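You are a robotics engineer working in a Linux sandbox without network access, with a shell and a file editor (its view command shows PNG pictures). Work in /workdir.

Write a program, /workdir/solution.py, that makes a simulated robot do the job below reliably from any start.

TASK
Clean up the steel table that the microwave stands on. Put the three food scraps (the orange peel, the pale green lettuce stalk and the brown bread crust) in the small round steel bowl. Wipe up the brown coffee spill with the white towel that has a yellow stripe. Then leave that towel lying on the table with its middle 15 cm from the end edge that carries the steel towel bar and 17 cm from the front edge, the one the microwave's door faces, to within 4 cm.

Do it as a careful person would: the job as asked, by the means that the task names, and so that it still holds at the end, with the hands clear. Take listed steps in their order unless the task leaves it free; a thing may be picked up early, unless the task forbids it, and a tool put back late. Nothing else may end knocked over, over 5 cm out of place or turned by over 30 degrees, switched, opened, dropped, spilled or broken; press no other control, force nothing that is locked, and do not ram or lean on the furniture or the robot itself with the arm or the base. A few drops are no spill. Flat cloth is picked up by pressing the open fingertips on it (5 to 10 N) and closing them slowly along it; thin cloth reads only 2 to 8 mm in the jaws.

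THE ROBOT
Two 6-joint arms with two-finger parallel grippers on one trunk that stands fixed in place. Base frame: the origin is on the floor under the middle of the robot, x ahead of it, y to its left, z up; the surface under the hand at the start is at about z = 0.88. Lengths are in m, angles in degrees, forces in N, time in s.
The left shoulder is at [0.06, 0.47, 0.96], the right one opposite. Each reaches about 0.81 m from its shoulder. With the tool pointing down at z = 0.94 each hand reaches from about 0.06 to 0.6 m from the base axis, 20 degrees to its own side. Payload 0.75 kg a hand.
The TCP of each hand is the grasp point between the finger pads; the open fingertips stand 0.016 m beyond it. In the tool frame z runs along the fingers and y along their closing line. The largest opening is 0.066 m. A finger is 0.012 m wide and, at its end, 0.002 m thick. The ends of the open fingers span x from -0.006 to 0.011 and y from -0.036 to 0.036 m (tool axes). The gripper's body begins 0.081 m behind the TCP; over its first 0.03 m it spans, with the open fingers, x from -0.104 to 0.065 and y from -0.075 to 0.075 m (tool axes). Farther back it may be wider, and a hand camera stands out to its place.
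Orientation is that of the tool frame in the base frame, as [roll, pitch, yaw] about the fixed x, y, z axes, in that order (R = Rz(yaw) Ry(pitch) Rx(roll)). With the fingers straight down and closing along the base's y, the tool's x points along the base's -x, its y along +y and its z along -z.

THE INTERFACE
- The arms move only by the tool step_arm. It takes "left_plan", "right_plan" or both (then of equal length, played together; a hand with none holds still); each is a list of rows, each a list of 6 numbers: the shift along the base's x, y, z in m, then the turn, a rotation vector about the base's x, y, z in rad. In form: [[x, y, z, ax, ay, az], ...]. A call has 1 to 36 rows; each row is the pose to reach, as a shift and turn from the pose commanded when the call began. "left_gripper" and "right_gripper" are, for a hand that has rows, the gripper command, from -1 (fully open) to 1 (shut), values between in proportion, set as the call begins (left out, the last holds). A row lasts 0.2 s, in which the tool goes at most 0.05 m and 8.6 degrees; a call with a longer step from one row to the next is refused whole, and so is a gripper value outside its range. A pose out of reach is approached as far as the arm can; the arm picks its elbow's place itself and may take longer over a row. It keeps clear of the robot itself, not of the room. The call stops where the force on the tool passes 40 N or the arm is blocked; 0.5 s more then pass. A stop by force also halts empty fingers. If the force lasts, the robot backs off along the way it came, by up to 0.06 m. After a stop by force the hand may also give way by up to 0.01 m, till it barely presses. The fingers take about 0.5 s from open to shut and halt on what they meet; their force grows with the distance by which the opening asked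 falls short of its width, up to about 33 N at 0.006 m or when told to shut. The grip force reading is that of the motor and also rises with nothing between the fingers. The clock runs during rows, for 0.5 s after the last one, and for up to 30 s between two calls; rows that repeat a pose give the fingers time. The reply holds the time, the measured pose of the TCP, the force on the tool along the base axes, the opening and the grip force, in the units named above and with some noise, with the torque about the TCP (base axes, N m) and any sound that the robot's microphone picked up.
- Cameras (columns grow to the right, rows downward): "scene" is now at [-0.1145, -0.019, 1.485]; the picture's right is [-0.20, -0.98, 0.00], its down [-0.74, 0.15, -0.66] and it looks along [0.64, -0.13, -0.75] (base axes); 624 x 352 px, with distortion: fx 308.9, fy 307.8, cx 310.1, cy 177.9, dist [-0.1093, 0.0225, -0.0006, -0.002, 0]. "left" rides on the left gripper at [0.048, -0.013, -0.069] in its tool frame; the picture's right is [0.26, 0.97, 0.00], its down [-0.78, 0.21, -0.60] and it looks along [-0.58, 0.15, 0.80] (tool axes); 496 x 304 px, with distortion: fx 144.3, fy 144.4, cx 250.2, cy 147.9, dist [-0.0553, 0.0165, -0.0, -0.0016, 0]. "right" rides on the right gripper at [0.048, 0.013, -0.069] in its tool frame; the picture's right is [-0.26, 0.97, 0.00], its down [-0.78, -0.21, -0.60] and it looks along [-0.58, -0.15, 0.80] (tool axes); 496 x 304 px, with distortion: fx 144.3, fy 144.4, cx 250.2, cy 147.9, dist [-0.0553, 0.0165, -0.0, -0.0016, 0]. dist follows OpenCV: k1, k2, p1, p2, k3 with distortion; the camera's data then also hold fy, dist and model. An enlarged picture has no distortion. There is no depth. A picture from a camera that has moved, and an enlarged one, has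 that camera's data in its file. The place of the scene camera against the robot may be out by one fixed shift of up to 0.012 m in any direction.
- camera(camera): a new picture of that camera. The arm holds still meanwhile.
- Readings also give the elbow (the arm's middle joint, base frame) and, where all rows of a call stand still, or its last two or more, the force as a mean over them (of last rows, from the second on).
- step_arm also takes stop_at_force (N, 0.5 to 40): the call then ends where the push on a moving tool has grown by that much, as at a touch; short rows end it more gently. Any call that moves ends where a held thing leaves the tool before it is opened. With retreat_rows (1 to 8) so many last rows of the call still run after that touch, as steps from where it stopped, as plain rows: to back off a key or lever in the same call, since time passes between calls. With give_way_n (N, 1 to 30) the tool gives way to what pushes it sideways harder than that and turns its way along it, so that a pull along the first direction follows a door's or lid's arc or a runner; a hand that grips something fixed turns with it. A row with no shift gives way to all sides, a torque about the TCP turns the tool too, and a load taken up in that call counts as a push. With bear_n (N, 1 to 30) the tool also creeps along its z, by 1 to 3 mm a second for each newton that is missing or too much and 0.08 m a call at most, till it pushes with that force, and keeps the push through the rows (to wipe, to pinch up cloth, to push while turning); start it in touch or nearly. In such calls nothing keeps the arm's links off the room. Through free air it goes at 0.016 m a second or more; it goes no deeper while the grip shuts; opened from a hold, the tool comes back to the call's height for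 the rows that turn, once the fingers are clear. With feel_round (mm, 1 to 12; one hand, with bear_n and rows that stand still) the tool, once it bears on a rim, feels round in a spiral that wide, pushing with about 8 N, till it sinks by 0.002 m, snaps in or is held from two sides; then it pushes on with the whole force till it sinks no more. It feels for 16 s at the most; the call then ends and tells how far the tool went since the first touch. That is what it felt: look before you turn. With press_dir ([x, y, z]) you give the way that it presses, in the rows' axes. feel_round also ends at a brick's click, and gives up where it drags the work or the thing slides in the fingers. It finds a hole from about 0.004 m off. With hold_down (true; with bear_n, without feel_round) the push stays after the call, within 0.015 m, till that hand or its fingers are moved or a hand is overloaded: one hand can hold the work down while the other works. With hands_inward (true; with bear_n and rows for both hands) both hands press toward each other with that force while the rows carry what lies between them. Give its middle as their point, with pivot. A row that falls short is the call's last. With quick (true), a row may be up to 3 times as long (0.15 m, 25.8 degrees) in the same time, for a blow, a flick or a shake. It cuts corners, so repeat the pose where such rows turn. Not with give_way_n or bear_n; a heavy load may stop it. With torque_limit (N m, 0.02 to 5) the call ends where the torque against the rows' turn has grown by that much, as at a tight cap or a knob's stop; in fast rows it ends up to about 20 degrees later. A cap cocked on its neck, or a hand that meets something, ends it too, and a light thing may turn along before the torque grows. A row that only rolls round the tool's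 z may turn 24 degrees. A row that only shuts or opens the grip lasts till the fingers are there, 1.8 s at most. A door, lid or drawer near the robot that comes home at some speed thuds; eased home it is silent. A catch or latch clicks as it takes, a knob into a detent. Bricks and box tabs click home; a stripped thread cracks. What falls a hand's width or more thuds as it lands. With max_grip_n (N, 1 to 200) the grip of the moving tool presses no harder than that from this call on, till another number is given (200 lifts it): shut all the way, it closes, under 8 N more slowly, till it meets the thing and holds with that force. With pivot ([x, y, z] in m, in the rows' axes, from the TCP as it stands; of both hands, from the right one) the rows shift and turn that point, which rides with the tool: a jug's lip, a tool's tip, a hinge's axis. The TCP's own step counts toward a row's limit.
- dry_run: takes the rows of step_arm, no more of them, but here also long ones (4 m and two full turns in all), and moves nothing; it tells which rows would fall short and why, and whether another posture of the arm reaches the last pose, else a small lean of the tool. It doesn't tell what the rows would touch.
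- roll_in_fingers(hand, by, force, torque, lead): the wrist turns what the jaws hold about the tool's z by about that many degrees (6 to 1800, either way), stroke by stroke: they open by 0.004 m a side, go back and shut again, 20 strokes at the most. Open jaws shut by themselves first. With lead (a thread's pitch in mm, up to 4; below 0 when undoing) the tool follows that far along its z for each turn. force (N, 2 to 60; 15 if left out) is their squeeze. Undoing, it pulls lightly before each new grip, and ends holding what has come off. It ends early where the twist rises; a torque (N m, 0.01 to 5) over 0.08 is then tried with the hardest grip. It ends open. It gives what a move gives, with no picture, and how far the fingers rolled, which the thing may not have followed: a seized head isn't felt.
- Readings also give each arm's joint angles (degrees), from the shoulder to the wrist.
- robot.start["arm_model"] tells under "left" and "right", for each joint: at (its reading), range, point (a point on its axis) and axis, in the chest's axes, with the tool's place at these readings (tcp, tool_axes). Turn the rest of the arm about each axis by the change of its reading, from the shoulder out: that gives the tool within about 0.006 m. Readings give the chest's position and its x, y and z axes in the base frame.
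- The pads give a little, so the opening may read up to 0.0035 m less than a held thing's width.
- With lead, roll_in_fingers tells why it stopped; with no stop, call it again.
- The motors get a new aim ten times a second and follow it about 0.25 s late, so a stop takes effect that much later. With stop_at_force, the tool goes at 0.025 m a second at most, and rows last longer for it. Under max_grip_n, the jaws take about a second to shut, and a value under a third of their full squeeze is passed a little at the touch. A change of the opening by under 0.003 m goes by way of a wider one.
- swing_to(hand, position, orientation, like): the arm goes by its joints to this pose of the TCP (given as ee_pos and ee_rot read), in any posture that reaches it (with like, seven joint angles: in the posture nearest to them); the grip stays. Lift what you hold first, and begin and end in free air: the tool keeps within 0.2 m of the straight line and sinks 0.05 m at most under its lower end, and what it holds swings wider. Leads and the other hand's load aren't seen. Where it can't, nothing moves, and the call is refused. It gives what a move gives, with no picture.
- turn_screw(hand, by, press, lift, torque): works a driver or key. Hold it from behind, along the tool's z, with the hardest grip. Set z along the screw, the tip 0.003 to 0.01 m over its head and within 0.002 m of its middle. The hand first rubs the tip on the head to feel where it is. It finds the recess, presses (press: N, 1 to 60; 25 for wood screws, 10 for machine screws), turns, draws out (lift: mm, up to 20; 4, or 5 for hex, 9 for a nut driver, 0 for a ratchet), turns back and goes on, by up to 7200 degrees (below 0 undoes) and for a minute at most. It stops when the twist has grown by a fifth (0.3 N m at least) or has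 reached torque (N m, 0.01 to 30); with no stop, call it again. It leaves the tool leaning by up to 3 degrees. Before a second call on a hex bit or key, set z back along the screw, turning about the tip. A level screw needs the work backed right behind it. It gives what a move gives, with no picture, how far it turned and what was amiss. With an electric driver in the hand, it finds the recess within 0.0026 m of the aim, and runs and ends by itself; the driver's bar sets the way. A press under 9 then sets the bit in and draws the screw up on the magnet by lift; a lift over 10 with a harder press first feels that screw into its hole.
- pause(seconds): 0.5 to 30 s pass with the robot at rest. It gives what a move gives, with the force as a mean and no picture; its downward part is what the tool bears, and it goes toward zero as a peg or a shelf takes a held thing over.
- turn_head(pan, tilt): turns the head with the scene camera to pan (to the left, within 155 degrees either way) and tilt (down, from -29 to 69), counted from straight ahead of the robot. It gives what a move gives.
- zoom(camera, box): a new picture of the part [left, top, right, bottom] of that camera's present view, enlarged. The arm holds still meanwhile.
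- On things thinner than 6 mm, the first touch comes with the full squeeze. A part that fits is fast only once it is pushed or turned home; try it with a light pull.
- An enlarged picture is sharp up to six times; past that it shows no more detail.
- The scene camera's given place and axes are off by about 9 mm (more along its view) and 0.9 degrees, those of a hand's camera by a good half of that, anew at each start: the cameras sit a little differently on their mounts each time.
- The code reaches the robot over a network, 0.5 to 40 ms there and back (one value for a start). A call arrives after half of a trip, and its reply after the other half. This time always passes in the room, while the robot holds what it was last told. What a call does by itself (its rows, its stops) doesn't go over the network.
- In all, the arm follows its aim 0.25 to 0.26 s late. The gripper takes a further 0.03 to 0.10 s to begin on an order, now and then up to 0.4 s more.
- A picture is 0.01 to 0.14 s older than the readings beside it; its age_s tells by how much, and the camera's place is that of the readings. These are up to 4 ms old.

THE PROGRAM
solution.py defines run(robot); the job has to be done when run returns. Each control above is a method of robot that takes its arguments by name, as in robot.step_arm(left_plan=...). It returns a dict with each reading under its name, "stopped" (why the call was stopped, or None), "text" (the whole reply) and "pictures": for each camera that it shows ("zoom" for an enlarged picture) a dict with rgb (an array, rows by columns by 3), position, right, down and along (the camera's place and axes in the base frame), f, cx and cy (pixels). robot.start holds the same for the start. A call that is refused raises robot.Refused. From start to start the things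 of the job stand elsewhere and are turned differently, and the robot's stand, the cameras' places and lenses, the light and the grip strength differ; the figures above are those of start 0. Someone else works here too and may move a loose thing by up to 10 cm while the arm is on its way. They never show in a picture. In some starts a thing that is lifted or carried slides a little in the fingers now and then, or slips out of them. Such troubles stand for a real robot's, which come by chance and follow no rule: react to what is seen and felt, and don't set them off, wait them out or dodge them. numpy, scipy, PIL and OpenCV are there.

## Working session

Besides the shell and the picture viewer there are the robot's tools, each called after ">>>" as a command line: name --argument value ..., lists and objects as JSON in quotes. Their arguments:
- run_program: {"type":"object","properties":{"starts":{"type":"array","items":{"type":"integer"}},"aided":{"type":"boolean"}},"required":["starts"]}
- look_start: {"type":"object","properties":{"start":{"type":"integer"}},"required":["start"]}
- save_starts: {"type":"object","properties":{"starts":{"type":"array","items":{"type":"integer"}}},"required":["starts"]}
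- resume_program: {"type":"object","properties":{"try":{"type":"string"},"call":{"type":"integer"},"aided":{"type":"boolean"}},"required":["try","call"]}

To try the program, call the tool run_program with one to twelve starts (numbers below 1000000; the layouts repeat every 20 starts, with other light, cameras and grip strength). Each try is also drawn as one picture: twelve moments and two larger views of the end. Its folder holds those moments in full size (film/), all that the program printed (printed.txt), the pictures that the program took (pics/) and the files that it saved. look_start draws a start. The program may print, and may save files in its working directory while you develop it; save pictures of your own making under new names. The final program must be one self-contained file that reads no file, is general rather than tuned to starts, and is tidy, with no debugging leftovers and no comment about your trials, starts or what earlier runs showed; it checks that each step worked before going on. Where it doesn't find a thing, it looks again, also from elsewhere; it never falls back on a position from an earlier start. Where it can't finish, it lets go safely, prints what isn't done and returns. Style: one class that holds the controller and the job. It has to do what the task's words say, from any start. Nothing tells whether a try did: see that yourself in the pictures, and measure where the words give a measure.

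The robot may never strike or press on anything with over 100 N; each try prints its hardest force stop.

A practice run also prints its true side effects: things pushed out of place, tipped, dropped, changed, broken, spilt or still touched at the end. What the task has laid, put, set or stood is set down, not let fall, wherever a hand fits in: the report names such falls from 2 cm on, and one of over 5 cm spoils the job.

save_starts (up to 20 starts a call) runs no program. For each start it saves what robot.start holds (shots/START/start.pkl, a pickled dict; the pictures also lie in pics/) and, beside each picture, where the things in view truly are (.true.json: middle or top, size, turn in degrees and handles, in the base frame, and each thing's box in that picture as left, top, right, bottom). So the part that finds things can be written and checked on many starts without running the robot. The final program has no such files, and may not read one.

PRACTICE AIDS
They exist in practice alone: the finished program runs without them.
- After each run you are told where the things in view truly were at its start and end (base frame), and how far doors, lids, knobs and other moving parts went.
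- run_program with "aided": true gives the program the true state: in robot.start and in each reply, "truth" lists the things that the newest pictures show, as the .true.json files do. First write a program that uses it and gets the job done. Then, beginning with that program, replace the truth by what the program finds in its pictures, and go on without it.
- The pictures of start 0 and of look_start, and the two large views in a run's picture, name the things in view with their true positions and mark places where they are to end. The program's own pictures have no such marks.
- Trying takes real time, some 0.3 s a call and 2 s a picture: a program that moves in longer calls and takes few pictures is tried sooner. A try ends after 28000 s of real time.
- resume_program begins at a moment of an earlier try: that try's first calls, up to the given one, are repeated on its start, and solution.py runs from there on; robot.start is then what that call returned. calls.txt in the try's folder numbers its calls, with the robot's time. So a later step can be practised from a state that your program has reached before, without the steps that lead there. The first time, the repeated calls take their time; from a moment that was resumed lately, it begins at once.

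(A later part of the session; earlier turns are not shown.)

```bash
cd /workdir && cat dev/p1_vision.py dev/p2_plan.py
```

```text
    # ------------------------------------------------------------------ picture geometry

    @staticmethod
    def unit(degrees):
        angle = np.radians(degrees)
        return np.stack([np.cos(angle), np.sin(angle)], axis=-1)

    @staticmethod
    def bearing(vector):
        return np.degrees(np.arctan2(vector[..., 1], vector[..., 0]))

    @staticmethod
    def wrap(degrees, period=360):
        return (degrees + period / 2) % period - period / 2

    @staticmethod
    def at_height(xy, z):
        xy = np.asarray(xy, float)
        return np.concatenate([xy, np.broadcast_to(z, xy.shape[:-1])[..., None]], axis=-1)

    def to_base(self, uv):
        return self.corner + np.asarray(uv) @ self.axes

    def to_table(self, xy):
        return (np.asarray(xy)[..., :2] - self.corner) @ self.axes.T

    def on_table(self, xy, margin=0.0):
        uv = self.to_table(xy)
        return np.all((uv > margin) & (uv < np.array(TABLE_SIZE) - margin), axis=-1)

    @staticmethod
    def project(pic, points):
        """Pixels of points; those that the lens cannot see land far outside the picture."""
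        d = points - pic["position"]
        depth = np.maximum(d @ pic["along"], 1e-3)
        x, y = d @ pic["right"] / depth, d @ pic["down"] / depth
        r2 = x * x + y * y
        k1, k2, p1, p2 = pic.get("dist", np.zeros(5))[:4]
        k = 1 + k1 * r2 + k2 * r2 * r2
        px = np.stack([pic["f"] * (x * k + 2 * p1 * x * y + p2 * (r2 + 2 * x * x)) + pic["cx"],
                       pic.get("fy", pic["f"]) * (y * k + p1 * (r2 + 2 * y * y) + 2 * p2 * x * y)
                       + pic["cy"]], axis=-1)
        return np.clip(px, -2e4, 2e4)

    @staticmethod
    def rays(pic, pixels):
        lens = np.array([[pic["f"], 0, pic["cx"]], [0, pic.get("fy", pic["f"]), pic["cy"]], [0, 0, 1]])
        flat = cv2.undistortPoints(np.array(pixels, float).reshape(-1, 1, 2), lens,
                                   np.array(pic.get("dist", np.zeros(5)), float))[:, 0]
        return flat[:, :1] * pic["right"] + flat[:, 1:] * pic["down"] + pic["along"]

    def on_plane(self, pic, pixels, z):
        """Where the rays of pixels meet the level plane at z (far away if they never do)."""
        rays = self.rays(pic, pixels)
        reach = (z - pic["position"][2]) / np.minimum(rays[:, 2:], -1e-3)
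        return pic["position"][:2] + rays[:, :2] * reach

    def sample(self, pic, image, xy, z):
        """The image's values at a grid of places on a level plane, and which of them it shows."""
        px = self.project(pic, self.at_height(xy, z)).astype(np.float32)
        height, width = image.shape[:2]
        seen = np.all((px > 1) & (px < [width - 2, height - 2]), axis=-1)
        return cv2.remap(image, px[..., 0], px[..., 1], cv2.INTER_LINEAR,
                         borderMode=cv2.BORDER_REPLICATE), seen

    @staticmethod
    def grid(first, second):
        return np.stack(np.meshgrid(first, second), axis=-1)

    def outline_mask(self, pic, points):
        mask = np.zeros(pic["rgb"].shape[:2], np.uint8)
        hull = cv2.convexHull(self.project(pic, points).round().astype(np.int32))
        return cv2.fillConvexPoly(mask, hull, 1) > 0

    @staticmethod
    def smoothed(pic, sigma=0.8):
        return cv2.GaussianBlur(pic["rgb"].astype(np.float32), (0, 0), sigma)

    def balanced(self, pic):
        """Red, green and blue, with the colour cast taken out by way of the grey steel."""
        rgb = self.smoothed(pic)
        top, low = rgb.max(axis=2), rgb.min(axis=2)
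        grey = (low > 0.7 * top) & (top > 70) & (top < 245)
        if grey.sum() > 500:
            cast = np.median(rgb[grey] / rgb[grey].mean(axis=1, keepdims=True), axis=0)
            rgb = rgb / np.clip(cast, 0.9, 1.1).astype(np.float32)
        return cv2.split(rgb)

    @staticmethod
    def blobs(mask, least):
        count, labels, stats, _ = cv2.connectedComponentsWithStats(mask.astype(np.uint8))
        return [labels == i for i in range(1, count) if stats[i, cv2.CC_STAT_AREA] >= least]

    @staticmethod
    def opened(mask):
        return cv2.morphologyEx(mask.astype(np.uint8), cv2.MORPH_OPEN, np.ones((3, 3))) > 0

    @staticmethod
    def pixels_of(mask):
        return np.argwhere(mask)[:, ::-1].astype(float)

    def outline_on_plane(self, pic, mask, z):
        outlines = cv2.findContours(mask.astype(np.uint8), cv2.RETR_EXTERNAL, cv2.CHAIN_APPROX_NONE)[0]
        return self.on_plane(pic, max(outlines, key=len)[:, 0], z).astype(np.float32)

    # ------------------------------------------------------------------ calibration by straight edges

    def find_edges(self, pic, hand=None):
        """Straight edges as pairs of rays to their ends, leaving out those of a hand's own fingers."""
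        scale = 260 if hand else 1.5 * pic["f"]
        middle = np.array([500, 320])
        flat = (self.grid(*map(np.arange, 2 * middle)) - middle) / scale
        frame = np.array([pic["right"], pic["down"]])
        px = self.project(pic, pic["position"] + flat @ frame + pic["along"]).astype(np.float32)
        grey = np.sqrt(255 * pic["rgb"].mean(axis=2, dtype=np.float32))
        straightened = cv2.remap(grey, px, None, cv2.INTER_CUBIC, borderMode=cv2.BORDER_REPLICATE)
        lines = cv2.createLineSegmentDetector(cv2.LSD_REFINE_STD, 0.6).detect(np.uint8(straightened.clip(0, 255)))[0]
        ends = (np.reshape([] if lines is None else lines, (-1, 2, 2)) - middle) / scale
        rays = ends @ frame + pic["along"]
        px = self.project(pic, pic["position"] + rays.mean(axis=1))
        keep = np.all((px > 3) & (px < np.array(grey.shape[::-1]) - 4), axis=1)
        keep &= np.linalg.norm(ends[:, 0] - ends[:, 1], axis=1) > 22 / scale
        if hand:
            x, y = (ends.mean(axis=1) * [1 if hand == "left" else -1, 1]).T
            keep &= ~((x < -0.32 - 0.33 * y) & (y > -0.45)) & ~((x > 0.25 + 0.1 * y) & (y > 0.3 * x - 0.39))
        return rays[keep] / np.linalg.norm(rays[keep], axis=-1, keepdims=True)

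    def fit_angles(self, views, spread):
        """The turns about given axes that make the edges of (edges, axes) views run along the table or upright."""
        rays = np.concatenate([edges for edges, _ in views])
        turns = np.concatenate([np.broadcast_to(axes, (len(edges), *axes.shape)) for edges, axes in views])
        directions = np.vstack([self.at_height(self.axes, 0.0), UP[:3]])
        normals = np.cross(rays[:, 0], rays[:, 1])
        length = np.linalg.norm(normals, axis=1, keepdims=True)
        normals, noise = normals / length, 0.005 + 0.0012 / length
        scale = noise * np.sqrt(np.maximum(1 - (rays.mean(axis=1) @ directions.T) ** 2, 0.06))

        def misfits(angles):
            turned = Rotation.from_rotvec(angles @ turns).apply(normals)
            slopes = np.cross(turned[:, None], directions) @ turns.transpose(0, 2, 1)
            return turned @ directions.T / scale, slopes / scale[..., None]

        misfit, slopes = misfits(np.zeros(len(spread)))
        longest = np.argsort(-length[:, 0])[:300]
        trials = np.array(list(itertools.product(*[np.linspace(-2.7, 2.7, 19) * wide if wide > 0.015 else [0]
                                                   for wide in spread])))
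        off = abs(misfit[longest, :, None] + slopes[longest] @ trials.T).min(axis=1) / (1 + 0.008 / noise[longest])
        votes = (np.exp(-off ** 2 / 2) * length[longest]).sum(axis=0) - 0.03 * ((trials / spread) ** 2).sum(axis=1)
        angles = trials[votes.argmax()]
        for tolerance in (3, 2.5, 2, 1.5, 1.5, 1.5):
            misfit, slopes = misfits(angles)
            nearest = np.arange(len(rays)), abs(misfit).argmin(axis=1)
            weighted = slopes[nearest].T / (1 + (misfit[nearest] / tolerance) ** 2) ** 2 / len(views) ** 0.5
            angles = angles - np.linalg.solve(weighted @ slopes[nearest] + np.diag(spread ** -2),
                                              weighted @ misfit[nearest] + angles / spread ** 2)
        return angles

    @staticmethod
    def corrected(pic, error, pivot):
        """The picture with its camera shifted, and turned about a pivot."""
        turn = Rotation.from_rotvec(error[3:])
        return dict(pic, position=pivot + turn.apply(pic["position"] - pivot) + error[:3],
                    **{axis: turn.apply(np.array(pic[axis])) for axis in ("right", "down", "along")})

    # ------------------------------------------------------------------ table and microwave

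    def find_displays(self, pic):
        """Rays to light blue digits on black within the robot's surroundings."""
        red, green, blue = cv2.split(self.smoothed(pic, 1.2))
        lit = (np.minimum(green, blue) - red > 18) & (green > 0.8 * blue) & (green > 70)
        found = []
        for blob in self.blobs(cv2.dilate(lit.astype(np.uint8), np.ones((7, 7))), 80):
            around = cv2.dilate(blob.astype(np.uint8), np.ones((7, 7))) > blob
            pixel = self.pixels_of(blob & lit).mean(axis=0)
            place = self.on_plane(pic, pixel, DISPLAY_Z)[0]
            if np.median(green[around]) < 60 and np.linalg.norm(place) < 1.5:
                found.append((place, self.rays(pic, pixel)[0]))
        return found

    def find_table(self, pic):
        """Fit the front and end edges of a bright top around the microwave's display."""
        steel = np.log(self.smoothed(pic).min(axis=2) + 10)
        us, vs = np.arange(-0.75, 0.75, 0.01), np.arange(-0.65, 0.55, 0.01)
        corners = self.grid(us, vs)
        plausible = np.all(corners < -0.18, axis=-1)
        best = (0.85, None, None)
        for (anchor, _), turn in itertools.product(self.find_displays(pic), range(0, 360, 2)):
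            axes = self.unit(np.array([turn + 90, turn]))
            if anchor @ axes[1] < 0.2:
                continue
            view, seen = self.sample(pic, steel, anchor + corners @ axes, TABLE_Z)
            across = np.clip(np.roll(view, -1, 1) - np.roll(view, 1, 1), -0.7, 0.7) * seen
            inward = np.clip(np.roll(view, -1, 0) - np.roll(view, 1, 0), -0.7, 0.7) * seen
            front = cv2.blur(inward, (70, 1), anchor=(0, 0))
            end = cv2.blur(across, (1, 55), anchor=(0, 0))
            top = cv2.blur(view, (70, 15), anchor=(0, 0))
            score = (front + end + 0.5 * np.minimum(top - 4.6, 0.2)) * plausible
            at = np.unravel_index(score.argmax(), score.shape)
            if score[at] > best[0]:
                best = (score[at], anchor + corners[at] @ axes, axes)
        if best[1] is not None:
            self.corner, self.axes = best[1:]
        return best[1] is not None

    def refine_table(self, pic):
        """Lay both edges exactly on the step from the bright top to what lies around it."""
        steel = np.log(self.smoothed(pic).min(axis=2) + 10)
        offsets = np.arange(-0.03, 0.03, 0.001)
        strips = (self.grid(np.arange(0.03, 0.7, 0.005), offsets),
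                  self.grid(np.arange(0.03, 0.45, 0.005), offsets)[..., ::-1])
        best = None
        for turn in self.bearing(self.axes[1]) + np.arange(-3, 3.1, 0.25):
            axes = self.unit(np.array([turn + 90, turn]))
            score, shift = 0, []
            for strip in strips:
                view, seen = self.sample(pic, steel, self.corner + strip @ axes, TABLE_Z)
                steps = (np.clip(view[6:] - view[:-6], -1, 1) * seen[3:-3]).mean(axis=1)
                score += steps.max()
                shift.append(offsets[3 + steps.argmax()])
            if best is None or score > best[0]:
                best = (score, self.corner + np.array(shift[::-1]) @ axes, axes)
        self.corner, self.axes = best[1:]

    def find_microwave(self, wide, close):
        """The (u, v) of the display on the microwave's front, from the front's black lower edge."""
        displays = [d for d in self.find_displays(wide) if self.on_table(d[0])]
        if not displays:
            return None
        place, ray = displays[0]
        u, v = self.to_table(place)
        vs = np.arange(v - 0.05, v + 0.05, 0.001)
        strip = self.to_base(self.grid(np.arange(u, u + 0.35, 0.005), vs))
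        view, seen = self.sample(close, np.log(self.smoothed(close).mean(axis=2) + 5), strip, TABLE_Z + 0.005)
        steps = (np.clip(view[:-10] - view[10:], -1, 1) * seen[5:-5]).mean(axis=1)
        front = vs[5 + steps.argmax()]
        along = self.axes @ ray[:2]
        return np.array([u + (front - v) * along[0] / along[1], front])

    # ------------------------------------------------------------------ loose things

    def find_bowl(self, pic, near, span):
        """The middle of the bowl's rim within span of a place, and how much of the rim shows."""
        step = 0.002
        count = int((span + BOWL_RADIUS) / step) + 4
        offsets = self.grid(*[np.arange(-count, count + 1) * step] * 2)
        size = int(BOWL_RADIUS / step) + 3
        spokes = offsets[count - size:count + size + 1, count - size:count + size + 1] @ [1, 1j]
        ring = np.exp(-((abs(spokes) - BOWL_RADIUS) / step) ** 2 / 2)
        ring = ring / ring.sum() * np.exp(2j * np.angle(spokes))
        bright = np.log(self.smoothed(pic, 0.6).mean(axis=2) + 20)
        view, seen = self.sample(pic, bright, near + offsets, TABLE_Z + BOWL_HEIGHT)
        slope = cv2.Sobel(view, cv2.CV_64F, 1, 0) + 1j * cv2.Sobel(view, cv2.CV_64F, 0, 1)
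        edges = slope ** 2 / (abs(slope) ** 2 + 0.3 ** 2) * seen
        score = cv2.filter2D(edges.real, -1, ring.real) + cv2.filter2D(edges.imag, -1, ring.imag)
        score *= (np.linalg.norm(offsets, axis=-1) < span) & self.on_table(near + offsets)
        at = np.unravel_index(score.argmax(), score.shape)
        return near + offsets[at], score[at]

    def bowl_mask(self, pic, bowl):
        circle = self.unit(np.arange(0, 360, 10))
        return self.outline_mask(pic, np.vstack([
            self.at_height(bowl + (BOWL_RADIUS + 0.003) * circle, TABLE_Z + BOWL_HEIGHT),
            self.at_height(bowl + 0.058 * circle, TABLE_Z + 0.02),
            self.at_height(bowl + 0.04 * circle, TABLE_Z)]))

    def food_colours(self, pic):
        """Masks of pale green and of orange to brown."""
        red, green, blue = self.balanced(pic)
        yellow = (green - blue) / (green + 15)
        bleached = (green > 0.88 * green.max()) & (2 * green - red - blue > 0.08 * green) & (green > red)
        pale_green = (green > 0.97 * red) & (yellow > 0.17) & (green > 40) | bleached
        warm = ((yellow > 0.27) & (green <= 0.97 * red) & (green > 0.52 * red) & (red > 50)
                & (green - blue > 0.7 * (red - green)))
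        return pale_green, warm

    def find_scraps(self, pic, hidden=False):
        """Scraps as rectangles around their lit tops, outside the hidden part of the picture."""
        red, green, blue = self.balanced(pic)
        hidden = np.broadcast_to(hidden, red.shape)
        cut = cv2.dilate(np.pad(hidden, 1, constant_values=True).astype(np.uint8), np.ones((5, 5)))[1:-1, 1:-1] > 0
        pale_green, warm = self.food_colours(pic)
< truncated lines 282-432 >
...e gap to a flat rectangular thing on the table."""
        local = (points[..., :2] - thing["xy"]) @ self.unit(thing["turn"] + np.array([0, 90])).T
        half = thing["size"] / 2
        return self.box_gap(self.at_height(local, points[..., 2]), radii,
                            np.r_[-half, 0], np.r_[half, TABLE_Z + height])

    def bowl_gap(self, points, radii):
        """The gap to the bowl's wall, which curves up from a flat bottom."""
        curve = BOWL_HEIGHT - 0.003
        out = np.maximum(np.linalg.norm(points[..., :2] - self.bowl["xy"], axis=-1) - (BOWL_RADIUS - curve), 0)
        over = points[..., 2] - TABLE_Z - BOWL_HEIGHT
        return (np.where(over < 0, abs(np.hypot(out, over) - curve), np.hypot(out - curve, over)) - radii).min(axis=-1)

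    def furniture_gap(self, points, radii):
        """The gap to the microwave and to whatever stands beyond the table's far end."""
        local = self.at_height(self.to_table(points), points[..., 2])
        beyond = np.array([[[TABLE_SIZE[0] + 0.05, 0.1, 0], [2, 1, 1.12]]])
        boxes = np.vstack([MICROWAVE + np.r_[self.microwave, 0], beyond])
        return np.min([self.box_gap(local, radii, *box) for box in boxes], axis=0)

    def gaps(self, hand, poses, opening, target=None):
        """The hand's gaps to the furniture, the table top, the bowl and the low things but the target."""
        body = self.body_shape(hand)
        points, radii = self.balls(poses, np.vstack([body, self.finger_shape(opening)]))
        low = [self.slab_gap(points, radii, scrap, SCRAP_HEIGHT) for scrap in self.scraps if scrap is not target]
        if self.towel is not None and self.towel is not target:
            low.append(self.slab_gap(points, radii, self.towel, 0.008))
        free = np.ones(poses.shape[:-1])
        return {"furniture": self.furniture_gap(points, radii),
                "table": (points[..., :len(body), 2] - body[:, 3]).min(axis=-1) - TABLE_Z,
                "bowl": free if self.bowl is None or self.bowl is target else self.bowl_gap(points, radii),
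                "low": np.min(low + [free], axis=0)}

    @staticmethod
    def shortfall(value, wanted, scale):
        return (np.maximum(wanted - value, 0) / scale) ** 2

    def risk(self, hand, poses, opening, target=None, bowl_room=0.02):
        """A cost that grows as room and reach run out, and is infinite where they have."""
        gaps, spare = self.gaps(hand, poses, opening, target), self.spare_reach(hand, poses)
        cost = (self.shortfall(gaps["furniture"], self.wanted_room, 0.007) + self.shortfall(gaps["table"], 0.02, 0.008)
                + self.shortfall(gaps["bowl"], bowl_room, 0.005) + self.shortfall(gaps["low"], 0.01, 0.004)
                + self.shortfall(spare, self.wanted_reach, 0.011))
        possible = (spare > 0.008) & (gaps["furniture"] > 0) & (gaps["table"] > 0.002) & (gaps["bowl"] > 0)
        return np.where(possible, cost, np.inf)

    # ------------------------------------------------------------------ planning

    @staticmethod
    def combinations(*choices):
        return [values.ravel() for values in np.meshgrid(*choices, indexing="ij")]

    def touching(self, xy, heading, lean):
        """Poses with the fingertips on the table on both sides of xy."""
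        sin, cos = np.sin(np.radians(lean)), np.cos(np.radians(lean))
        return np.column_stack([xy - 0.011 * sin[:, None] * self.unit(heading),
                                TABLE_Z + 0.016 * cos + 0.011 * sin, heading, lean])

    def backed_off(self, poses):
        """The poses raised, and drawn back as far as the fingers lean."""
        poses = poses + (HOVER + 0.03) * UP
        poses[..., :2] -= 0.045 * np.sin(np.radians(poses[..., 4:])) * self.unit(poses[..., 3])
        return poses

    def change(self, poses, earlier):
        """A cost for giving up an earlier plan."""
        if earlier is None:
            return 0.0
        return (self.wrap(poses[:, 3] - earlier[3]) / 15) ** 2 + ((poses[:, 4] - earlier[4]) / 10) ** 2

    def plan_grasp(self, hand, scrap, earlier=None):
        """The best (cost, pose, opening) to take a scrap."""
        side, skew, lean, short = self.combinations([0, 90, 180, 270], np.arange(-35, 36, 5),
                                                    np.arange(0, 53, 4), [-0.008, 0, 0.005, 0.01, 0.015])
        heading = scrap["turn"] + side + skew
        length = np.where(side % 180 == 0, *scrap["size"])
        poses = self.touching(scrap["xy"] - short[:, None] * self.unit(scrap["turn"] + side), heading, lean)
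        cost = ((skew / 14) ** 2 + (lean / 35) ** 2 + (short / length * 6) ** 2 + self.change(poses, earlier)
                + (self.wrap(heading - self.azimuth(hand, poses)) / 90) ** 2)
        for failed_hand, pose in self.failed_grasps:
            if failed_hand == hand and np.linalg.norm(pose[:2] - scrap["xy"]) < 0.04:
                cost += 3 * np.exp(-(self.wrap(heading - pose[3]) / 20) ** 2)
        usable = (self.spare_reach(hand, poses) > 0) & (short < 0.3 * length)
        poses, cost = poses[usable], cost[usable]
        best = (np.inf, None, None)
        for opening in (FULL_OPENING, 0.058, 0.05, 0.043) if len(poses) else ():
            slack = self.slab_gap(*self.balls(poses, self.finger_shape(opening)), scrap, SCRAP_HEIGHT)
            stages = np.array([poses, poses + HOVER * UP, self.backed_off(poses)])
            total = (cost + self.shortfall(slack, 0.014, 0.003) + np.where(slack > 0.004, 0, np.inf)
                     + self.risk(hand, stages, opening, scrap).max(axis=0))
            if total.min() < best[0]:
                best = (total.min(), self.unwound(hand, poses[total.argmin()]), opening)
        return best

    def load_shape(self, scrap, pose):
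        """Balls in tool axes for a scrap gripped at this pose: its middle, then its corners."""
        corners = np.array([[0, 0], [1, 1], [1, -1], [-1, 1], [-1, -1]]) * (scrap["size"] - SCRAP_HEIGHT) / 2
        points = self.at_height(scrap["xy"] + corners @ self.unit(scrap["turn"] + np.array([0, 90])),
                                TABLE_Z + SCRAP_HEIGHT / 2)
        return np.column_stack([(points - pose[:3]) @ self.tool_axes(pose).T, np.full(5, SCRAP_HEIGHT / 2)])

    def plan_drop(self, hand, load):
        """The best (cost, pose) to let go of a load low in the bowl, beside what lies there or is still to come."""
        bowl, offsets = self.bowl["xy"], np.arange(-0.025, 0.026, 0.0125)
        outward = self.unit(self.azimuth(hand, bowl) + np.array([0, 90]))
        twist, lean, far, aside = self.combinations(np.arange(-60, 61, 15), [0, 10, 20, 28, 35, 40, 45, 50, 55, 60, 65],
                                                    offsets, offsets)
        poses = np.column_stack([np.zeros((len(lean), 3)), self.azimuth(hand, bowl) + twist, lean])
        poses[:, :2] = bowl + np.column_stack([far, aside]) @ outward - self.balls(poses, load)[0][:, 0, :2]
        wanted = 0.025 if self.delivered < SCRAP_COUNT - 1 else 0.01
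        cost = ((np.hypot(far, aside) - wanted) / 0.012) ** 2 + (twist / 60) ** 2 + (lean / 40) ** 2
        usable = self.spare_reach(hand, poses + CARRY_Z * UP) > 0
        if not usable.any():
            return np.inf, None
        poses, cost = poses[usable] + np.arange(CARRY_Z, TABLE_Z + 0.02, -0.006)[:, None, None] * UP, cost[usable]
        points, radii = self.balls(poses, load)
        risk = self.risk(hand, poses, 2 * abs(load[:, 1]).max() + SCRAP_HEIGHT + 0.01, bowl_room=0.011)
        risk[self.bowl_gap(points, radii) < 0.001] = np.inf
        for other in self.in_bowl:
            apart = np.linalg.norm(points[..., None, :] - np.r_[bowl, 0] - other, axis=-1)
            risk[apart.min(axis=(2, 3)) < SCRAP_HEIGHT] = np.inf
        height = points[..., 0, 2] - SCRAP_HEIGHT / 2 - TABLE_Z - 0.004
        total = cost + np.maximum.accumulate(risk) + np.where(height < 0.045, (height / 0.009) ** 2, np.inf)
        return total.min(), self.unwound(hand, poses[np.unravel_index(total.argmin(), total.shape)])

    def plan_relay(self, giver, taker, target=None):
        """The best (cost, pose) to set a scrap down on the table where the taker can pick it up."""
        spots = self.to_base(self.grid(np.arange(0.06, 0.8, 0.025), np.arange(0.055, 0.3, 0.025)).reshape(-1, 2))
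        headings, leans = np.arange(0, 360, 15), np.arange(0, 49, 8)
        index, heading, lean = self.combinations(np.arange(len(spots)), headings, leans)
        poses = self.touching(spots[index], heading, lean)
        costs = {}
        for hand in (giver, taker):
            cost = np.full(len(poses), np.inf)
            usable = self.spare_reach(hand, poses) > 0
            cost[usable] = self.risk(hand, poses[usable], FULL_OPENING, target, 0.03) + (lean[usable] / 35) ** 2
            costs[hand] = cost.reshape(len(spots), len(headings), len(leans))
        taking = costs[taker].min(axis=2, keepdims=True)
        total = costs[giver] + np.minimum(taking, np.roll(taking, len(headings) // 2, axis=1))
        room = self.shortfall(self.to_table(spots)[:, 1], 0.1, 0.04)
        for thing, height in [(scrap, SCRAP_HEIGHT) for scrap in self.scraps] + [(self.towel, 0.008)]:
            if thing is not None and thing is not target:
                gap = self.slab_gap(self.at_height(spots, TABLE_Z)[:, None], 0.035, thing, height)
                room += self.shortfall(gap, 0.02, 0.005)
        if self.spill is not None:
            gap = np.linalg.norm(self.to_table(spots)[:, None] - self.spill, axis=-1).min(axis=1)
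            room += self.shortfall(gap, 0.08, 0.01)
        total += room[:, None, None]
        return total.min(), self.unwound(giver, poses[total.argmin()])

    def plan_rim_hold(self, hand, shift):
        """The best (cost, pose) to hold the bowl by its rim and slide it this far over free table."""
        way = np.linspace(0, 1, 5)[:, None] * np.r_[shift, 0, 0, 0]
        places = self.at_height(self.bowl["xy"] + way[1:, :2], TABLE_Z)
        gaps = [self.slab_gap(places, 0.8 * BOWL_RADIUS, thing, SCRAP_HEIGHT)
                for thing in (self.towel, *self.scraps) if thing is not None]
        if min(gaps + [self.furniture_gap(places, BOWL_RADIUS + 0.02)]) < 0 or not self.on_table(places[-1], 0.06):
            return np.inf, None
        spoke, side, lean = self.combinations(np.arange(0, 360, 15), [90, -90], [0, 10, 20, 30])
        rim = self.at_height(self.bowl["xy"] + BOWL_RADIUS * self.unit(spoke), TABLE_Z + BOWL_HEIGHT)
        poses = np.column_stack([rim, spoke + side, lean])
        cost = (self.risk(hand, poses + way[:, None], RIM_OPENING, self.bowl).max(axis=0) + (lean / 20) ** 2
                + (self.wrap(poses[:, 3] - self.azimuth(hand, poses)) / 60) ** 2)
        return cost.min(), self.unwound(hand, poses[cost.argmin()])

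    def plan_room(self):
        """The hand and the shift of the bowl that give room to grasp, where all scraps left are hemmed in by it."""
        bowl = self.bowl

        def difficulty(shift):
            self.bowl = {"xy": bowl["xy"] + shift}
            cost = min(self.plan_grasp(hand, scrap)[0] for hand in HANDS for scrap in self.scraps)
            self.bowl = bowl
            return cost

        least, best = difficulty(0) - 8, None
        for far, turn in itertools.product((0.04, 0.08, 0.12), range(0, 360, 30)) if least > 8 else ():
            shift = far * self.unit(turn)
            cost, hand = min((self.plan_rim_hold(hand, shift)[0], hand) for hand in HANDS)
            cost += far / 0.06 + self.shortfall(self.to_table(bowl["xy"] + shift), 0.1, 0.015).sum()
            cost += difficulty(shift) if cost < least else 0
            if cost < least:
                least, best = cost, (hand, shift)
        return best

    def plan_pinch(self, path):
        """The hand and the pose that can pinch the towel squarely at its middle and slide it along a path of (u, v)."""
        places, options = np.vstack([self.towel["xy"], self.to_base(path)]), []
        for hand, side, skew, lean in itertools.product(HANDS, range(0, 360, 90), (0, -10, 10), range(0, 33, 4)):
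            heading = self.towel["turn"] + side + skew
            poses = self.touching(places, *np.outer([heading, lean], np.ones(len(places)))) + TOWEL_HEIGHT * UP
            twist = self.wrap(heading - self.azimuth(hand, poses[0]))
            cost = (self.risk(hand, poses, FULL_OPENING, self.towel).max() + ((lean - 16) / 16) ** 2
                    + (twist / 40) ** 2 + (skew / 7) ** 2)
            options.append((cost, hand, self.unwound(hand, poses[0])))
        cost, hand, pose = min(options, key=lambda option: option[0])
        if np.isinf(cost):
            raise Trouble("no hand can slide the towel there")
        return hand, pose

    def plan_look(self, hand, spot):
        """A pose well clear of the furniture from which the hand's camera looks down on a spot, if there is one."""
        back, aside, lean = self.combinations([0.04, 0.1, 0.16], [0, 0.04, 0.08], [0, 15, 30])
        heading = np.full(len(lean), self.azimuth(hand, spot))
        places = spot - back[:, None] * self.unit(heading) - aside[:, None] * self.axes[1]
        poses = np.column_stack([self.at_height(places, SEARCH_Z), heading, lean])
        cost = (self.risk(hand, poses, FULL_OPENING) + (back + aside) / 0.05 + lean / 20
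                + self.shortfall(self.gaps(hand, poses, FULL_OPENING)["furniture"], 0.075, 0.015))
        return poses[cost.argmin()] if cost.min() < 12 else None

    def plan_route(self, hand, start, goal, target=None):
        """Waypoints to the goal: straight, or round a corner where that leaves more room."""
        share, back, rise, lean = self.combinations([0.5, 0.1, 0.9], [0, 0.03, 0.07, 0.13], [0, 0.03, 0.08], [0, 1, 2])
        corners = start + share[:, None] * (goal - start) + rise[:, None] * UP
        corners[:, :2] -= back[:, None] * self.axes[1]
        corners[:, 4] = np.choose(lean, [corners[:, 4], start[4], goal[4]])
        steps = np.linspace(0, 1, 16)[:, None, None]
        ways = np.concatenate([start + steps * (corners - start), corners + steps * (goal - corners)])
        gaps, spare = self.gaps(hand, ways, self.opening[hand], target), self.spare_reach(hand, ways)
        wanted = {"furniture": 0.04, "table": 0.02, "bowl": 0.02, "low": 0.02}
        cost = back / 0.05 + rise / 0.03 + 0.2 * (lean > 0) + 0.1 * (share != 0.5)
        cost += sum(self.shortfall(gaps[name], wanted[name], 0.004).mean(axis=0) for name in wanted)
        cost += self.shortfall(np.maximum(spare, -0.01), 0.035, 0.005).mean(axis=0)
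        for name in ("furniture", "bowl"):
            cost[gaps[name].min(axis=0) < np.minimum(0.004, gaps[name][[0, -1]].min(axis=0) - 0.004)] = np.inf
        if self.load[hand] is not None:
            cost += 20 * (~self.on_table(ways, 0.04)).mean(axis=0)
        if np.isinf(cost.min()):
            raise Trouble("there is no free way for the hand")
        return [corners[cost.argmin()], goal]
```

```bash
cd /workdir && cat dev/p4_look.py dev/p5_scraps.py dev/debug_tail.py
```

```text
    # ------------------------------------------------------------------ looking

    def picture(self, camera, box=None):
        """A picture or an enlargement with the camera's true place, as far as that is known."""
        if box is None:
            pic = self.robot.camera(camera=camera)["pictures"][camera]
        else:
            pic = self.robot.zoom(camera=camera, box=box)["pictures"]["zoom"]
        if camera == "scene":
            return self.corrected(pic, self.head_error, pic["position"])
        if box is None:
            self.calibrate(camera, pic, self.pose(camera))
        return self.corrected(pic, self.misreading(camera, self.pose(camera)), self.reading(camera, "ee_pos"))

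    def calibrate(self, hand, pic, pose):
        """Work out the joints' offsets from all that the hand's camera has shown so far."""
        self.edges[hand].append((self.find_edges(pic, hand), self.jacobian(hand, pose)[:, 3:]))
        if sum(len(edges) for edges, _ in self.edges[hand]) > 20:
            self.offsets[hand] = self.fit_angles(self.edges[hand], OFFSET_SPREAD)

    def enlargement(self, camera, view, places):
        """An enlargement, exposed for itself, of the part of a camera's view that shows these places."""
        corners = self.project(view, self.at_height(places, TABLE_Z))
        size = np.array(view["rgb"].shape[1::-1])
        low = np.clip(corners.min(axis=0), 0, size - 40)
        high = np.clip(corners.max(axis=0), low + 30, size)
        return self.picture(camera, [int(value) for value in (*low, *high)])

    def zoom(self, us, vs):
        return self.enlargement("scene", self.view, self.to_base(self.grid(us, vs).reshape(-1, 2)))

    def turn_head(self, pan, tilt):
        self.head_error[3:] = 0
        self.readings = self.robot.turn_head(pan=float(np.clip(pan, -150, 150)), tilt=float(np.clip(tilt, 0, 68)))
        self.view = self.picture("scene")

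    def face_table(self):
        toward = self.at_height(self.to_base([0.35, 0.27]), TABLE_Z) - self.view["position"]
        self.turn_head(self.bearing(toward), np.degrees(np.arctan2(-toward[2], np.linalg.norm(toward[:2]))))

    def level_head(self):
        """Take out the head camera's tilt."""
        self.head_error[3:5] = self.fit_angles([(self.find_edges(self.view), np.eye(3))], np.radians([1, 1, 1.5]))[:2]
        self.view = self.corrected(self.view, self.head_error, self.view["position"])
        self.find_table(self.view)

    def locate_table(self):
        pan, tilt = self.readings["head pan, tilt"]
        for turn, dip in [(0, tilt)] + list(itertools.product((0, 35, -35, 80, -80), (38, 25))):
            self.turn_head(pan + turn, dip)
            if not self.find_table(self.view):
                continue
            self.face_table()
            if self.find_table(self.view):
                self.level_head()
                close = self.zoom((-0.08, 0.84), (-0.03, 0.45))
                self.refine_table(close)
                self.microwave = self.find_microwave(self.view, close)
                if self.microwave is not None:
                    return
        raise Trouble("the table with the microwave was not found")

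    def get_ready(self):
        """Move the arms out of the way, find the table, and calibrate the arms by its edges."""
        first_poses = {hand: self.pose(hand) for hand in HANDS}
        for hand in HANDS:
            self.insist(self.park, hand)
        self.locate_table()
        for hand in HANDS:
            self.calibrate(hand, self.robot.start["pictures"][hand], first_poses[hand])
            self.picture(hand)

    def realign(self, correction):
        """Shift all that the head has seen, so that it agrees with a hand's camera."""
        self.head_error[:2] += correction
        self.corner = self.corner + correction
        self.view = dict(self.view, position=self.view["position"] + np.r_[correction, 0])
        for thing in (self.bowl, self.towel, *self.scraps):
            if thing is not None:
                thing["xy"] = thing["xy"] + correction

    def switch_to(self, hand):
        """Line the head's view up as this hand's camera last did, and tell by how much things moved."""
        correction = self.lined_up.get(hand, np.zeros(2)) - self.head_error[:2]
        self.realign(correction)
        return correction

    def loose_scraps(self, pic):
        """Scraps that the picture shows outside the bowl, leaving out the towel's stripe and glare on its cloth."""
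        scraps = self.find_scraps(pic, self.bowl is not None and self.bowl_mask(pic, self.bowl["xy"]))
        if self.towel is None:
            return scraps
        stripe = {"xy": self.towel["xy"] - STRIPE_TO_MIDDLE * self.towel["inward"], "turn": self.towel["turn"],
                  "size": np.array([TOWEL_SIZE[0], 0.016])}
        return [scrap for scrap in scraps if self.slab_gap(self.at_height([scrap["xy"]], TABLE_Z), 0,
                                                           self.towel if scrap["whitish"] else stripe, 0.01) > 0.008]

    def notice(self, pics):
        """Add the things that these pictures show, the closest view first, to those that are known."""
        for pic in pics:
            self.towel = self.towel or self.find_towel(pic)
            if self.spill is None:
                self.spill = self.find_spill(pic)
        if self.bowl is None:
            place, score = self.find_bowl(pics[-1], self.to_base([0.42, 0.25]), 0.48)
            self.bowl = {"xy": place} if score > 0.4 else None
        sightings, self.scraps = self.scraps + [scrap for pic in pics for scrap in self.loose_scraps(pic)], []
        for scrap in sorted(sightings, key=lambda scrap: 0 if scrap["whole"] else 1 / scrap["size"].prod()):
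            if all(np.linalg.norm(scrap["xy"] - other["xy"]) > 0.028 for other in self.scraps):
                self.scraps.append(scrap)

    def look_from(self, hand, pose):
        self.switch_to(hand)
        self.travel(hand, pose, tolerance=0.015)
        self.notice([self.picture(hand)])

    def survey(self, enough):
        """With the arms out of the way, find the things anew; where that is not enough, look from elsewhere."""
        for hand in HANDS:
            self.insist(self.park, hand)
        self.bowl, self.towel, self.scraps = None, None, []
        self.notice([self.zoom((-0.02, 0.44), (-0.02, 0.4)), self.zoom((0.34, 0.8), (-0.02, 0.36)),
                     self.zoom((-0.08, 0.84), (-0.03, 0.45))])
        if not enough():
            self.notice([self.picture("scene")])
        for hand in HANDS:
            for spot in self.to_base([[0.15, 0.3], [0.15, 0.1], [0.3, 0.15], [0.45, 0.17], [0.6, 0.17], [0.75, 0.17]]):
                pose = None if enough() else self.plan_look(hand, spot)
                if pose is not None:
                    self.attempt(self.look_from, hand, pose)
            self.insist(self.park, hand)
        return enough()

    def doubts(self, thing):
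        """How often a thing has been missed at this very place."""
        return sum(np.linalg.norm(self.to_table(thing["xy"]) - place) < 0.008 for place in self.disputed)

    def dispute(self, thing, name):
        """Take a thing to have been moved, unless the head has seen it there again and again."""
        if self.doubts(thing) < 2:
            self.disputed.append(self.to_table(thing["xy"]))
            raise Trouble(f"{name} is no longer where it was")

    def check_scrap(self, hand, scrap, may_be_hidden=False):
        """Look at a scrap with the hand's camera and line the head's view of things up with it."""
        view = self.picture(hand)
        close = self.enlargement(hand, view, scrap["xy"] + 0.06 * self.unit(np.arange(0, 360, 30)))
        seen = self.loose_scraps(close) + self.loose_scraps(view)
        corners = scrap["xy"] + self.grid([-0.012, 0.012], [-0.012, 0.012])
        if self.sample(view, np.uint8(self.bowl_mask(view, self.bowl["xy"])), corners, TABLE_Z + SCRAP_HEIGHT)[0].any():
            return

        def believable(miss):
            shared = any(np.linalg.norm(known["xy"] + miss - other["xy"]) < 0.01
                         for known in self.scraps if known is not scrap for other in seen)
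            return np.linalg.norm(miss) < (0.05 if shared or self.doubts(scrap) else 0.016 if scrap["whole"] else 0.025)

        matches = [other for other in seen if believable(other["xy"] - scrap["xy"])]
        if not matches:
            if not may_be_hidden or any(np.linalg.norm(other["xy"] - scrap["xy"]) < 0.04 for other in seen):
                self.dispute(scrap, "a scrap")
            return
        match = min(matches, key=lambda other: np.linalg.norm(other["xy"] - scrap["xy"]) + 0.02 * (not other["whole"])
                    + 0.03 * abs(np.log(other["size"].prod() / scrap["size"].prod())))
        share = match["size"].prod() / scrap["size"].prod()
        if share > (1.6 if scrap["whole"] else 1.25):
            scrap.update(match)
            return
        self.realign(match["xy"] - scrap["xy"])
        self.lined_up[hand] = self.head_error[:2].copy()
        if match["whole"] and share > 0.7:
            square = scrap["size"][0] < 1.25 * scrap["size"][1]
            scrap["turn"] += self.wrap(match["turn"] - scrap["turn"], 90 if square else 180)

    def check_bowl(self):
        """Look past the hand whether the bowl still stands where it stood."""
        u, v = self.to_table(self.bowl["xy"])
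        pic = self.zoom((u - 0.13, u + 0.13), (v - 0.11, v + 0.18))
        if self.find_bowl(pic, self.bowl["xy"], 0.005)[1] < 0.18:
            self.dispute(self.bowl, "the bowl")

    def check_towel(self, hand):
        """Look whether the hand's camera shows the towel where the head saw it."""
        view = self.picture(hand)
        close = self.enlargement(hand, view, self.towel["xy"] + 0.14 * self.unit(np.arange(0, 360, 30)))
        seen = self.find_towel(close) or self.find_towel(view)
        if seen is None or np.linalg.norm(seen["xy"] - self.towel["xy"]) > 0.04:
            self.dispute(self.towel, "the towel")

    def tints(self):
        """A grid of (u, v) around the spill, how brown the table looks there, and where it lies bare."""
        low, high = self.spill.min(axis=0) - 0.07, self.spill.max(axis=0) + [0.07, 0.12]
        cells = self.grid(*[np.arange(first, last, 0.003) for first, last in zip(low, high)])
        pic, places = self.zoom(*zip(low, high)), self.to_base(cells)
        red, _, blue = cv2.split(self.smoothed(pic, 2) + 10)
        tint, bare = self.sample(pic, np.log(red / blue), places, TABLE_Z)
        points = self.at_height(places, TABLE_Z)[..., None, :]
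        bare &= self.on_table(places, 0.015) & (self.furniture_gap(points, 0) > 0.04)
        for thing in (self.towel, *self.scraps):
            bare &= self.slab_gap(points, 0, thing, SCRAP_HEIGHT) > 0.018
        return cells, tint, bare

    def clean_tints(self):
        """How the table around the spill would look if it were clean."""
        cells, tint, bare = self.tints()
        spill = cv2.fillConvexPoly(np.zeros(tint.shape, np.uint8), np.int32((self.spill - cells[0, 0]) / 0.003), 1)
        bare &= cv2.dilate(spill, np.ones((9, 9))) == 0
        total, weight = (cv2.GaussianBlur(np.float32(values), (0, 0), 8) for values in (tint * bare, bare))
        return np.where(bare, tint, total / (weight + 1e-9))

    def find_stain(self, clean):
        """The (u, v) of all that looks browner than the clean table, if it is more than a few drops."""
        cells, tint, bare = self.tints()
        excess = tint - clean
        stains = self.blobs(self.opened(bare & (excess - np.percentile(excess[bare], 35) > 0.06)), 25)
        return cells[np.any(stains, axis=0)] if stains else None

    # ------------------------------------------------------------------ the scraps

    def choose_scrap(self):
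        """The scrap that is safest to take next, the hand for it, and whether that hand can get it into the bowl."""
        options = []
        for scrap, (hand, other) in itertools.product(self.scraps, (HANDS, HANDS[::-1])):
            cost, pose, _ = self.plan_grasp(hand, scrap)
            if np.isinf(cost):
                continue
            load = self.load_shape(scrap, pose)
            direct = self.plan_drop(hand, load)[0]
            options.append((cost + direct, scrap, hand, True))
            if direct > 12:
                detour = 10 + self.plan_drop(other, load)[0] + self.plan_relay(hand, other, scrap)[0]
                options.append((cost + detour, scrap, hand, False))
        cost, *choice = min(options, key=lambda option: option[0], default=(np.inf,))
        if np.isinf(cost):
            raise Trouble("no hand can get a scrap to the bowl")
        return choice

    def holds(self, hand):
        return self.reading(hand, "grip_width") > 0.008 and self.reading(hand, "grip_force") > 1

    def grip(self, hand, width):
        """Close lightly on a scrap of this width, easing off the table where that holds the fingers back."""
        reach = np.linalg.norm(self.pose(hand)[:2] - self.shoulder[hand][:2])
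        for allowed in (4, -2):
            push = np.clip(self.reading(hand, "contact_force")[2] - allowed, 0, 15)
            self.play(hand, np.array([[0, 0, push * YIELD * reach ** 2, 0, 0, 0]]))
            self.set_opening(hand, 0, rows=6, max_grip_n=LIGHT_GRIP)
            if self.reading(hand, "grip_width") < width + 0.003:
                break
        if not self.holds(hand):
            raise Trouble("the fingers closed on nothing")
        self.opening[hand] = float(self.reading(hand, "grip_width"))

    def grasp_for(self, hand, scrap, earlier=None):
        _, pose, opening = self.plan_grasp(hand, scrap, earlier)
        if pose is None:
            raise Trouble("the scrap is out of reach")
        return pose, opening

    def line_up(self, hand, scrap):
        """Look at a scrap from well clear of things, if the hand is new to the job or the head sees too little."""
        self.switch_to(hand)
        self.set_opening(hand, FULL_OPENING)
        lookout = None if hand in self.lined_up and scrap["whole"] else self.plan_look(hand, scrap["xy"])
        if lookout is not None:
            self.travel(hand, lookout, tolerance=0.015)
            self.check_scrap(hand, scrap)

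    def pick_up(self, hand, scrap):
        """Line up on a scrap by the hand's camera, feel for the table, grip lightly and lift."""
        self.line_up(hand, scrap)
        pose, opening = self.grasp_for(hand, scrap)
        for _ in range(3):
            earlier = pose
            self.travel(hand, self.backed_off(pose), scrap)
            self.check_scrap(hand, scrap)
            pose, opening = self.grasp_for(hand, scrap, earlier)
            if np.linalg.norm(pose[:2] - earlier[:2]) < 0.02 and np.abs(pose[3:] - earlier[3:]).max() < 15:
                break
        self.failed_grasps.append((hand, pose))
        if opening != self.opening[hand]:
            self.set_opening(hand, opening)
        self.follow(hand, [pose + HOVER * UP], 0.012)
        self.settle(hand, pose + HOVER * UP, 0.007)
        before = scrap["xy"]
        self.check_scrap(hand, scrap, may_be_hidden=True)
        pose[:2] += scrap["xy"] - before
        self.settle(hand, pose + HOVER * UP, 0.006)
        if self.sink(hand, pose) > 0.009:
            raise Trouble("the fingers touched something above the table")
        self.grip(hand, scrap["size"][int(abs(self.wrap(pose[3] - scrap["turn"], 180)) < 45)])
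        self.load[hand] = self.load_shape(scrap, pose)
        self.scraps = [other for other in self.scraps if other is not scrap]
        self.rise(hand, 0.022)
        self.follow(hand, [self.backed_off(pose)], 0.015)
        self.check_hold(hand)
        self.failed_grasps.pop()

    def check_hold(self, hand):
        if not self.holds(hand):
            raise Trouble("the scrap slipped out of the fingers")

    def let_go(self, hand, room):
        self.set_opening(hand, self.reading(hand, "grip_width") + room, rows=3)
        self.load[hand] = None

    def set_down(self, hand, pose):
        """Lay the scrap in the hand on the table."""
        self.travel(hand, self.backed_off(pose))
        self.follow(hand, [pose + HOVER * UP], 0.015)
        self.check_hold(hand)
        self.sink(hand, pose)
        self.let_go(hand, 0.02)
        self.rise(hand, 0.025)
        self.follow(hand, [self.backed_off(pose)], 0.02)

    def put_in_bowl(self, hand):
        """Carry the scrap in the hand over the bowl and let it down where there is room below the rim."""
        shape = self.load[hand]
        for allowance in (-0.003, 0, 0.003, 0.005, 0.006):
            cost, pose = self.plan_drop(hand, shape)
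            if np.isinf(cost):
                raise Trouble("the bowl is out of reach")
            above = np.r_[pose[:2], CARRY_Z, pose[3:]]
            self.travel(hand, above + np.r_[-0.05 * self.unit(pose[3]), 0.005, 0, 0], tolerance=0.01)
            self.check_hold(hand)
            self.check_bowl()
            self.follow(hand, [above], 0.015)
            self.settle(hand, above, 0.007)
            self.check_hold(hand)
            self.sink(hand, pose - 0.005 * UP)
            self.check_hold(hand)
            points = self.balls(self.pose(hand), shape)[0] - np.r_[self.bowl["xy"], 0]
            inside = points[0, 2] < TABLE_Z + BOWL_HEIGHT + allowance
            if inside:
                self.let_go(hand, 0.012)
                self.delivered += 1
            self.in_bowl.append(points - [0, 0, 0.003 if inside else SCRAP_HEIGHT])
            self.rise(hand, CARRY_Z + 0.015 - self.pose(hand)[2])
            if inside:
                return
        raise Trouble("the scrap found no room in the bowl")

    def carry(self, hand, scrap, direct):
        """Take a scrap to the bowl, or to where the other hand can reach it."""
        self.pick_up(hand, scrap)
        if direct:
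            self.put_in_bowl(hand)
        else:
            self.set_down(hand, self.plan_relay(hand, HANDS[hand == "left"])[1])

    def slide_bowl(self, hand, shift):
        """Take the bowl by its rim and slide it this far."""
        self.switch_to(hand)
        if self.scraps:
            self.line_up(hand, self.scraps[0])
        cost, pose = self.plan_rim_hold(hand, shift)
        if np.isinf(cost):
            raise Trouble("there is no room to slide the bowl")
        self.set_opening(hand, RIM_OPENING)
        self.travel(hand, pose + 0.05 * UP, tolerance=0.007)
        self.check_bowl()
        if self.bowl_home is None:
            self.bowl_home = self.to_table(self.bowl["xy"])
        if self.sink(hand, pose) > 0.008:
            raise Trouble("the fingers touched something above the rim")
        self.set_opening(hand, 0, rows=6, max_grip_n=LIGHT_GRIP)
        goal = self.pose(hand) + np.r_[shift, 0.003, 0, 0]
        try:
            self.follow(hand, [goal], 0.01)
            self.settle(hand, goal, 0.008)
        finally:
            self.bowl["xy"] = self.bowl["xy"] + shift
            self.set_opening(hand, RIM_OPENING, rows=4)
            self.rise(hand, 0.05)

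    def clear_scraps(self):
        for _ in range(24):
            if not self.survey(lambda: self.bowl and (self.scraps or self.delivered >= SCRAP_COUNT)):
                raise Trouble("the bowl or a scrap was not found")
            if not self.scraps:
                return
            room = self.plan_room()
            if room is not None:
                self.attempt(self.slide_bowl, *room)
            else:
                scrap, hand, direct = self.choose_scrap()
                self.attempt(self.carry, hand, scrap, direct)
        raise Trouble("a scrap is still on the table")

    def return_bowl(self):
        """Slide the bowl back if it had to make room."""
        if self.bowl_home is None:
            return
        for tolerance in (0.015, 0.02, 0.025, 0.03, 0.035):
            if not self.survey(lambda: self.bowl):
                raise Trouble("the bowl was not found")
            shift = self.to_base(self.bowl_home) - self.bowl["xy"]
            if np.linalg.norm(shift) < tolerance:
                return
            self.attempt(self.slide_bowl, min(HANDS, key=lambda hand: self.plan_rim_hold(hand, shift)[0]), shift)
        raise Trouble("the bowl could not be slid back")


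import time as _time, traceback as _tb
_log=open('log.txt','w'); np.set_printoptions(precision=4,suppress=True,linewidth=250)
def LOG(*a): print(*a,file=_log,flush=True)
class _Proxy:
    def __init__(s,r): s._r=r; s.start=r.start; s.Refused=r.Refused; s.n=0
    def __getattr__(s,name):
        f=getattr(s._r,name)
        def g(**kw):
            s.n+=1; r=f(**kw)
            if name=='step_arm':
                h='left' if 'left_plan' in kw else 'right'; p=np.array(kw[h+'_plan'])
                extra=[l for l in r['text'].split('\n') if not l.startswith(('t:','stops so far','left_','right_','chest','head pan','left joints','right joints'))]
                LOG(f"  #{s.n} t{r['t']:.1f} {h[0]} n{len(p)} d{(p[-1,:3]*1e3).round(0)}",{k:(round(v,2) if isinstance(v,float) else v) for k,v in kw.items() if 'plan' not in k and k!='press_dir'} or '',r[h+'_ee_pos'],r[h+'_ee_rot'],'F',r[h+'_contact_force'],'w',r[h+'_grip_width'],r[h+'_grip_force'],'STOP '+str(r['stopped'])[:75] if r['stopped'] else '',' '.join(x for x in extra if not x.startswith('stopped'))[:160])
            else: LOG(f"  #{s.n} {name} {kw}")
            if name in('camera','zoom'):
                import json as _j
                for k,p in r['pictures'].items():
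                    cv2.imwrite(f'c{s.n:03d}_{k}.png',p['rgb'][...,::-1]); _j.dump({a:(b.tolist() if isinstance(b,np.ndarray) else b) for a,b in p.items() if a!='rgb'},open(f'c{s.n:03d}_{k}.json','w'))
            if name in('camera','zoom') and r.get('truth'):
                LOG('      truth',[(t['name'][:6],t['centre'],t.get('yaw')) for t in r['truth'] if 'micro' not in t['name']])
            return r
        return g
def _short(x):
    if isinstance(x,dict): return 'pic' if 'rgb' in x else {k:_short(v) for k,v in x.items() if k not in('shape','inward','whitish')}
    if isinstance(x,(list,tuple)): return [_short(v) for v in x]
    if isinstance(x,np.ndarray): return x.round(4).tolist() if x.size<8 else f'arr{x.shape}'
    if isinstance(x,(float,np.floating)): return round(float(x),4)
    if callable(x): return 'fn'
    if isinstance(x,np.bool_): return bool(x)
    return x
def _trace(name,after=None):
    f=getattr(TableCleaner,name,None)
    if f is None: return
    def g(self,*a,**k):
        try: r=f(self,*a,**k)
        except Trouble as e:
            LOG(name,'TROUBLE',e); raise
        LOG(name,_short(a),'->',_short(r),_short(after(self)) if after else ''); return r
    setattr(TableCleaner,name,g)
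_trace('locate_table',lambda s:(s.corner,s.axes[1],s.microwave)); _trace('survey',lambda s:(s.bowl,s.towel,s.scraps))
_trace('put_in_bowl',lambda s:[p[0] for p in s.in_bowl]); _trace('lay_towel',lambda s:s.to_table(s.towel['xy'])); _trace('check_bowl',lambda s:s.bowl); _trace('check_scrap',lambda s:s.head_error[:2]); _trace('calibrate',lambda s:{h:np.degrees(s.offsets[h][[0,3,4,5]]).round(1) for h in HANDS}); _trace('level_head',lambda s:np.degrees(s.head_error[3:]).round(2))
for _n in 'choose_scrap plan_room slide_bowl switch_to pick_up set_down free_hand travel pinch_towel find_stain check_towel find_towel find_stripe towel_stays release_towel plan_pinch plan_drop_ sink'.split(): _trace(_n)
_ls=TableCleaner.loose_scraps
def _ls2(self,pic):
    r=_ls(self,pic); LOG('   seen',[(x['xy'].round(3).tolist(),(x['size']*1e3).round().astype(int).tolist(),int(x['whole'])) for x in r]); return r  # _SHARE
TableCleaner.loose_scraps=_ls2
_fb=TableCleaner.find_bowl
def _fb2(self,pic,near,span):
    r=_fb(self,pic,near,span); LOG('   find_bowl',_short(near),span,'->',_short(r)); return r
TableCleaner.find_bowl=_fb2
_lo=TableCleaner.sink
def _lo2(self,hand,pose):
    if self.load[hand] is not None and self.bowl and np.linalg.norm(pose[:2]-self.bowl['xy'])<0.06:
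        LOG('ABOVE',hand,_short(self.pose(hand)),_short(self.bowl['xy'])); self.robot.camera(camera=hand)
    return _lo(self,hand,pose)
TableCleaner.sink=_lo2
def run(robot):
    t=_time.time(); p=_Proxy(robot); c=TableCleaner(p)
    try: c.run()
    except Exception: print(_tb.format_exc()[-900:])
    print('real',round(_time.time()-t),'sim',c.readings['t'],'calls',p.n)
```

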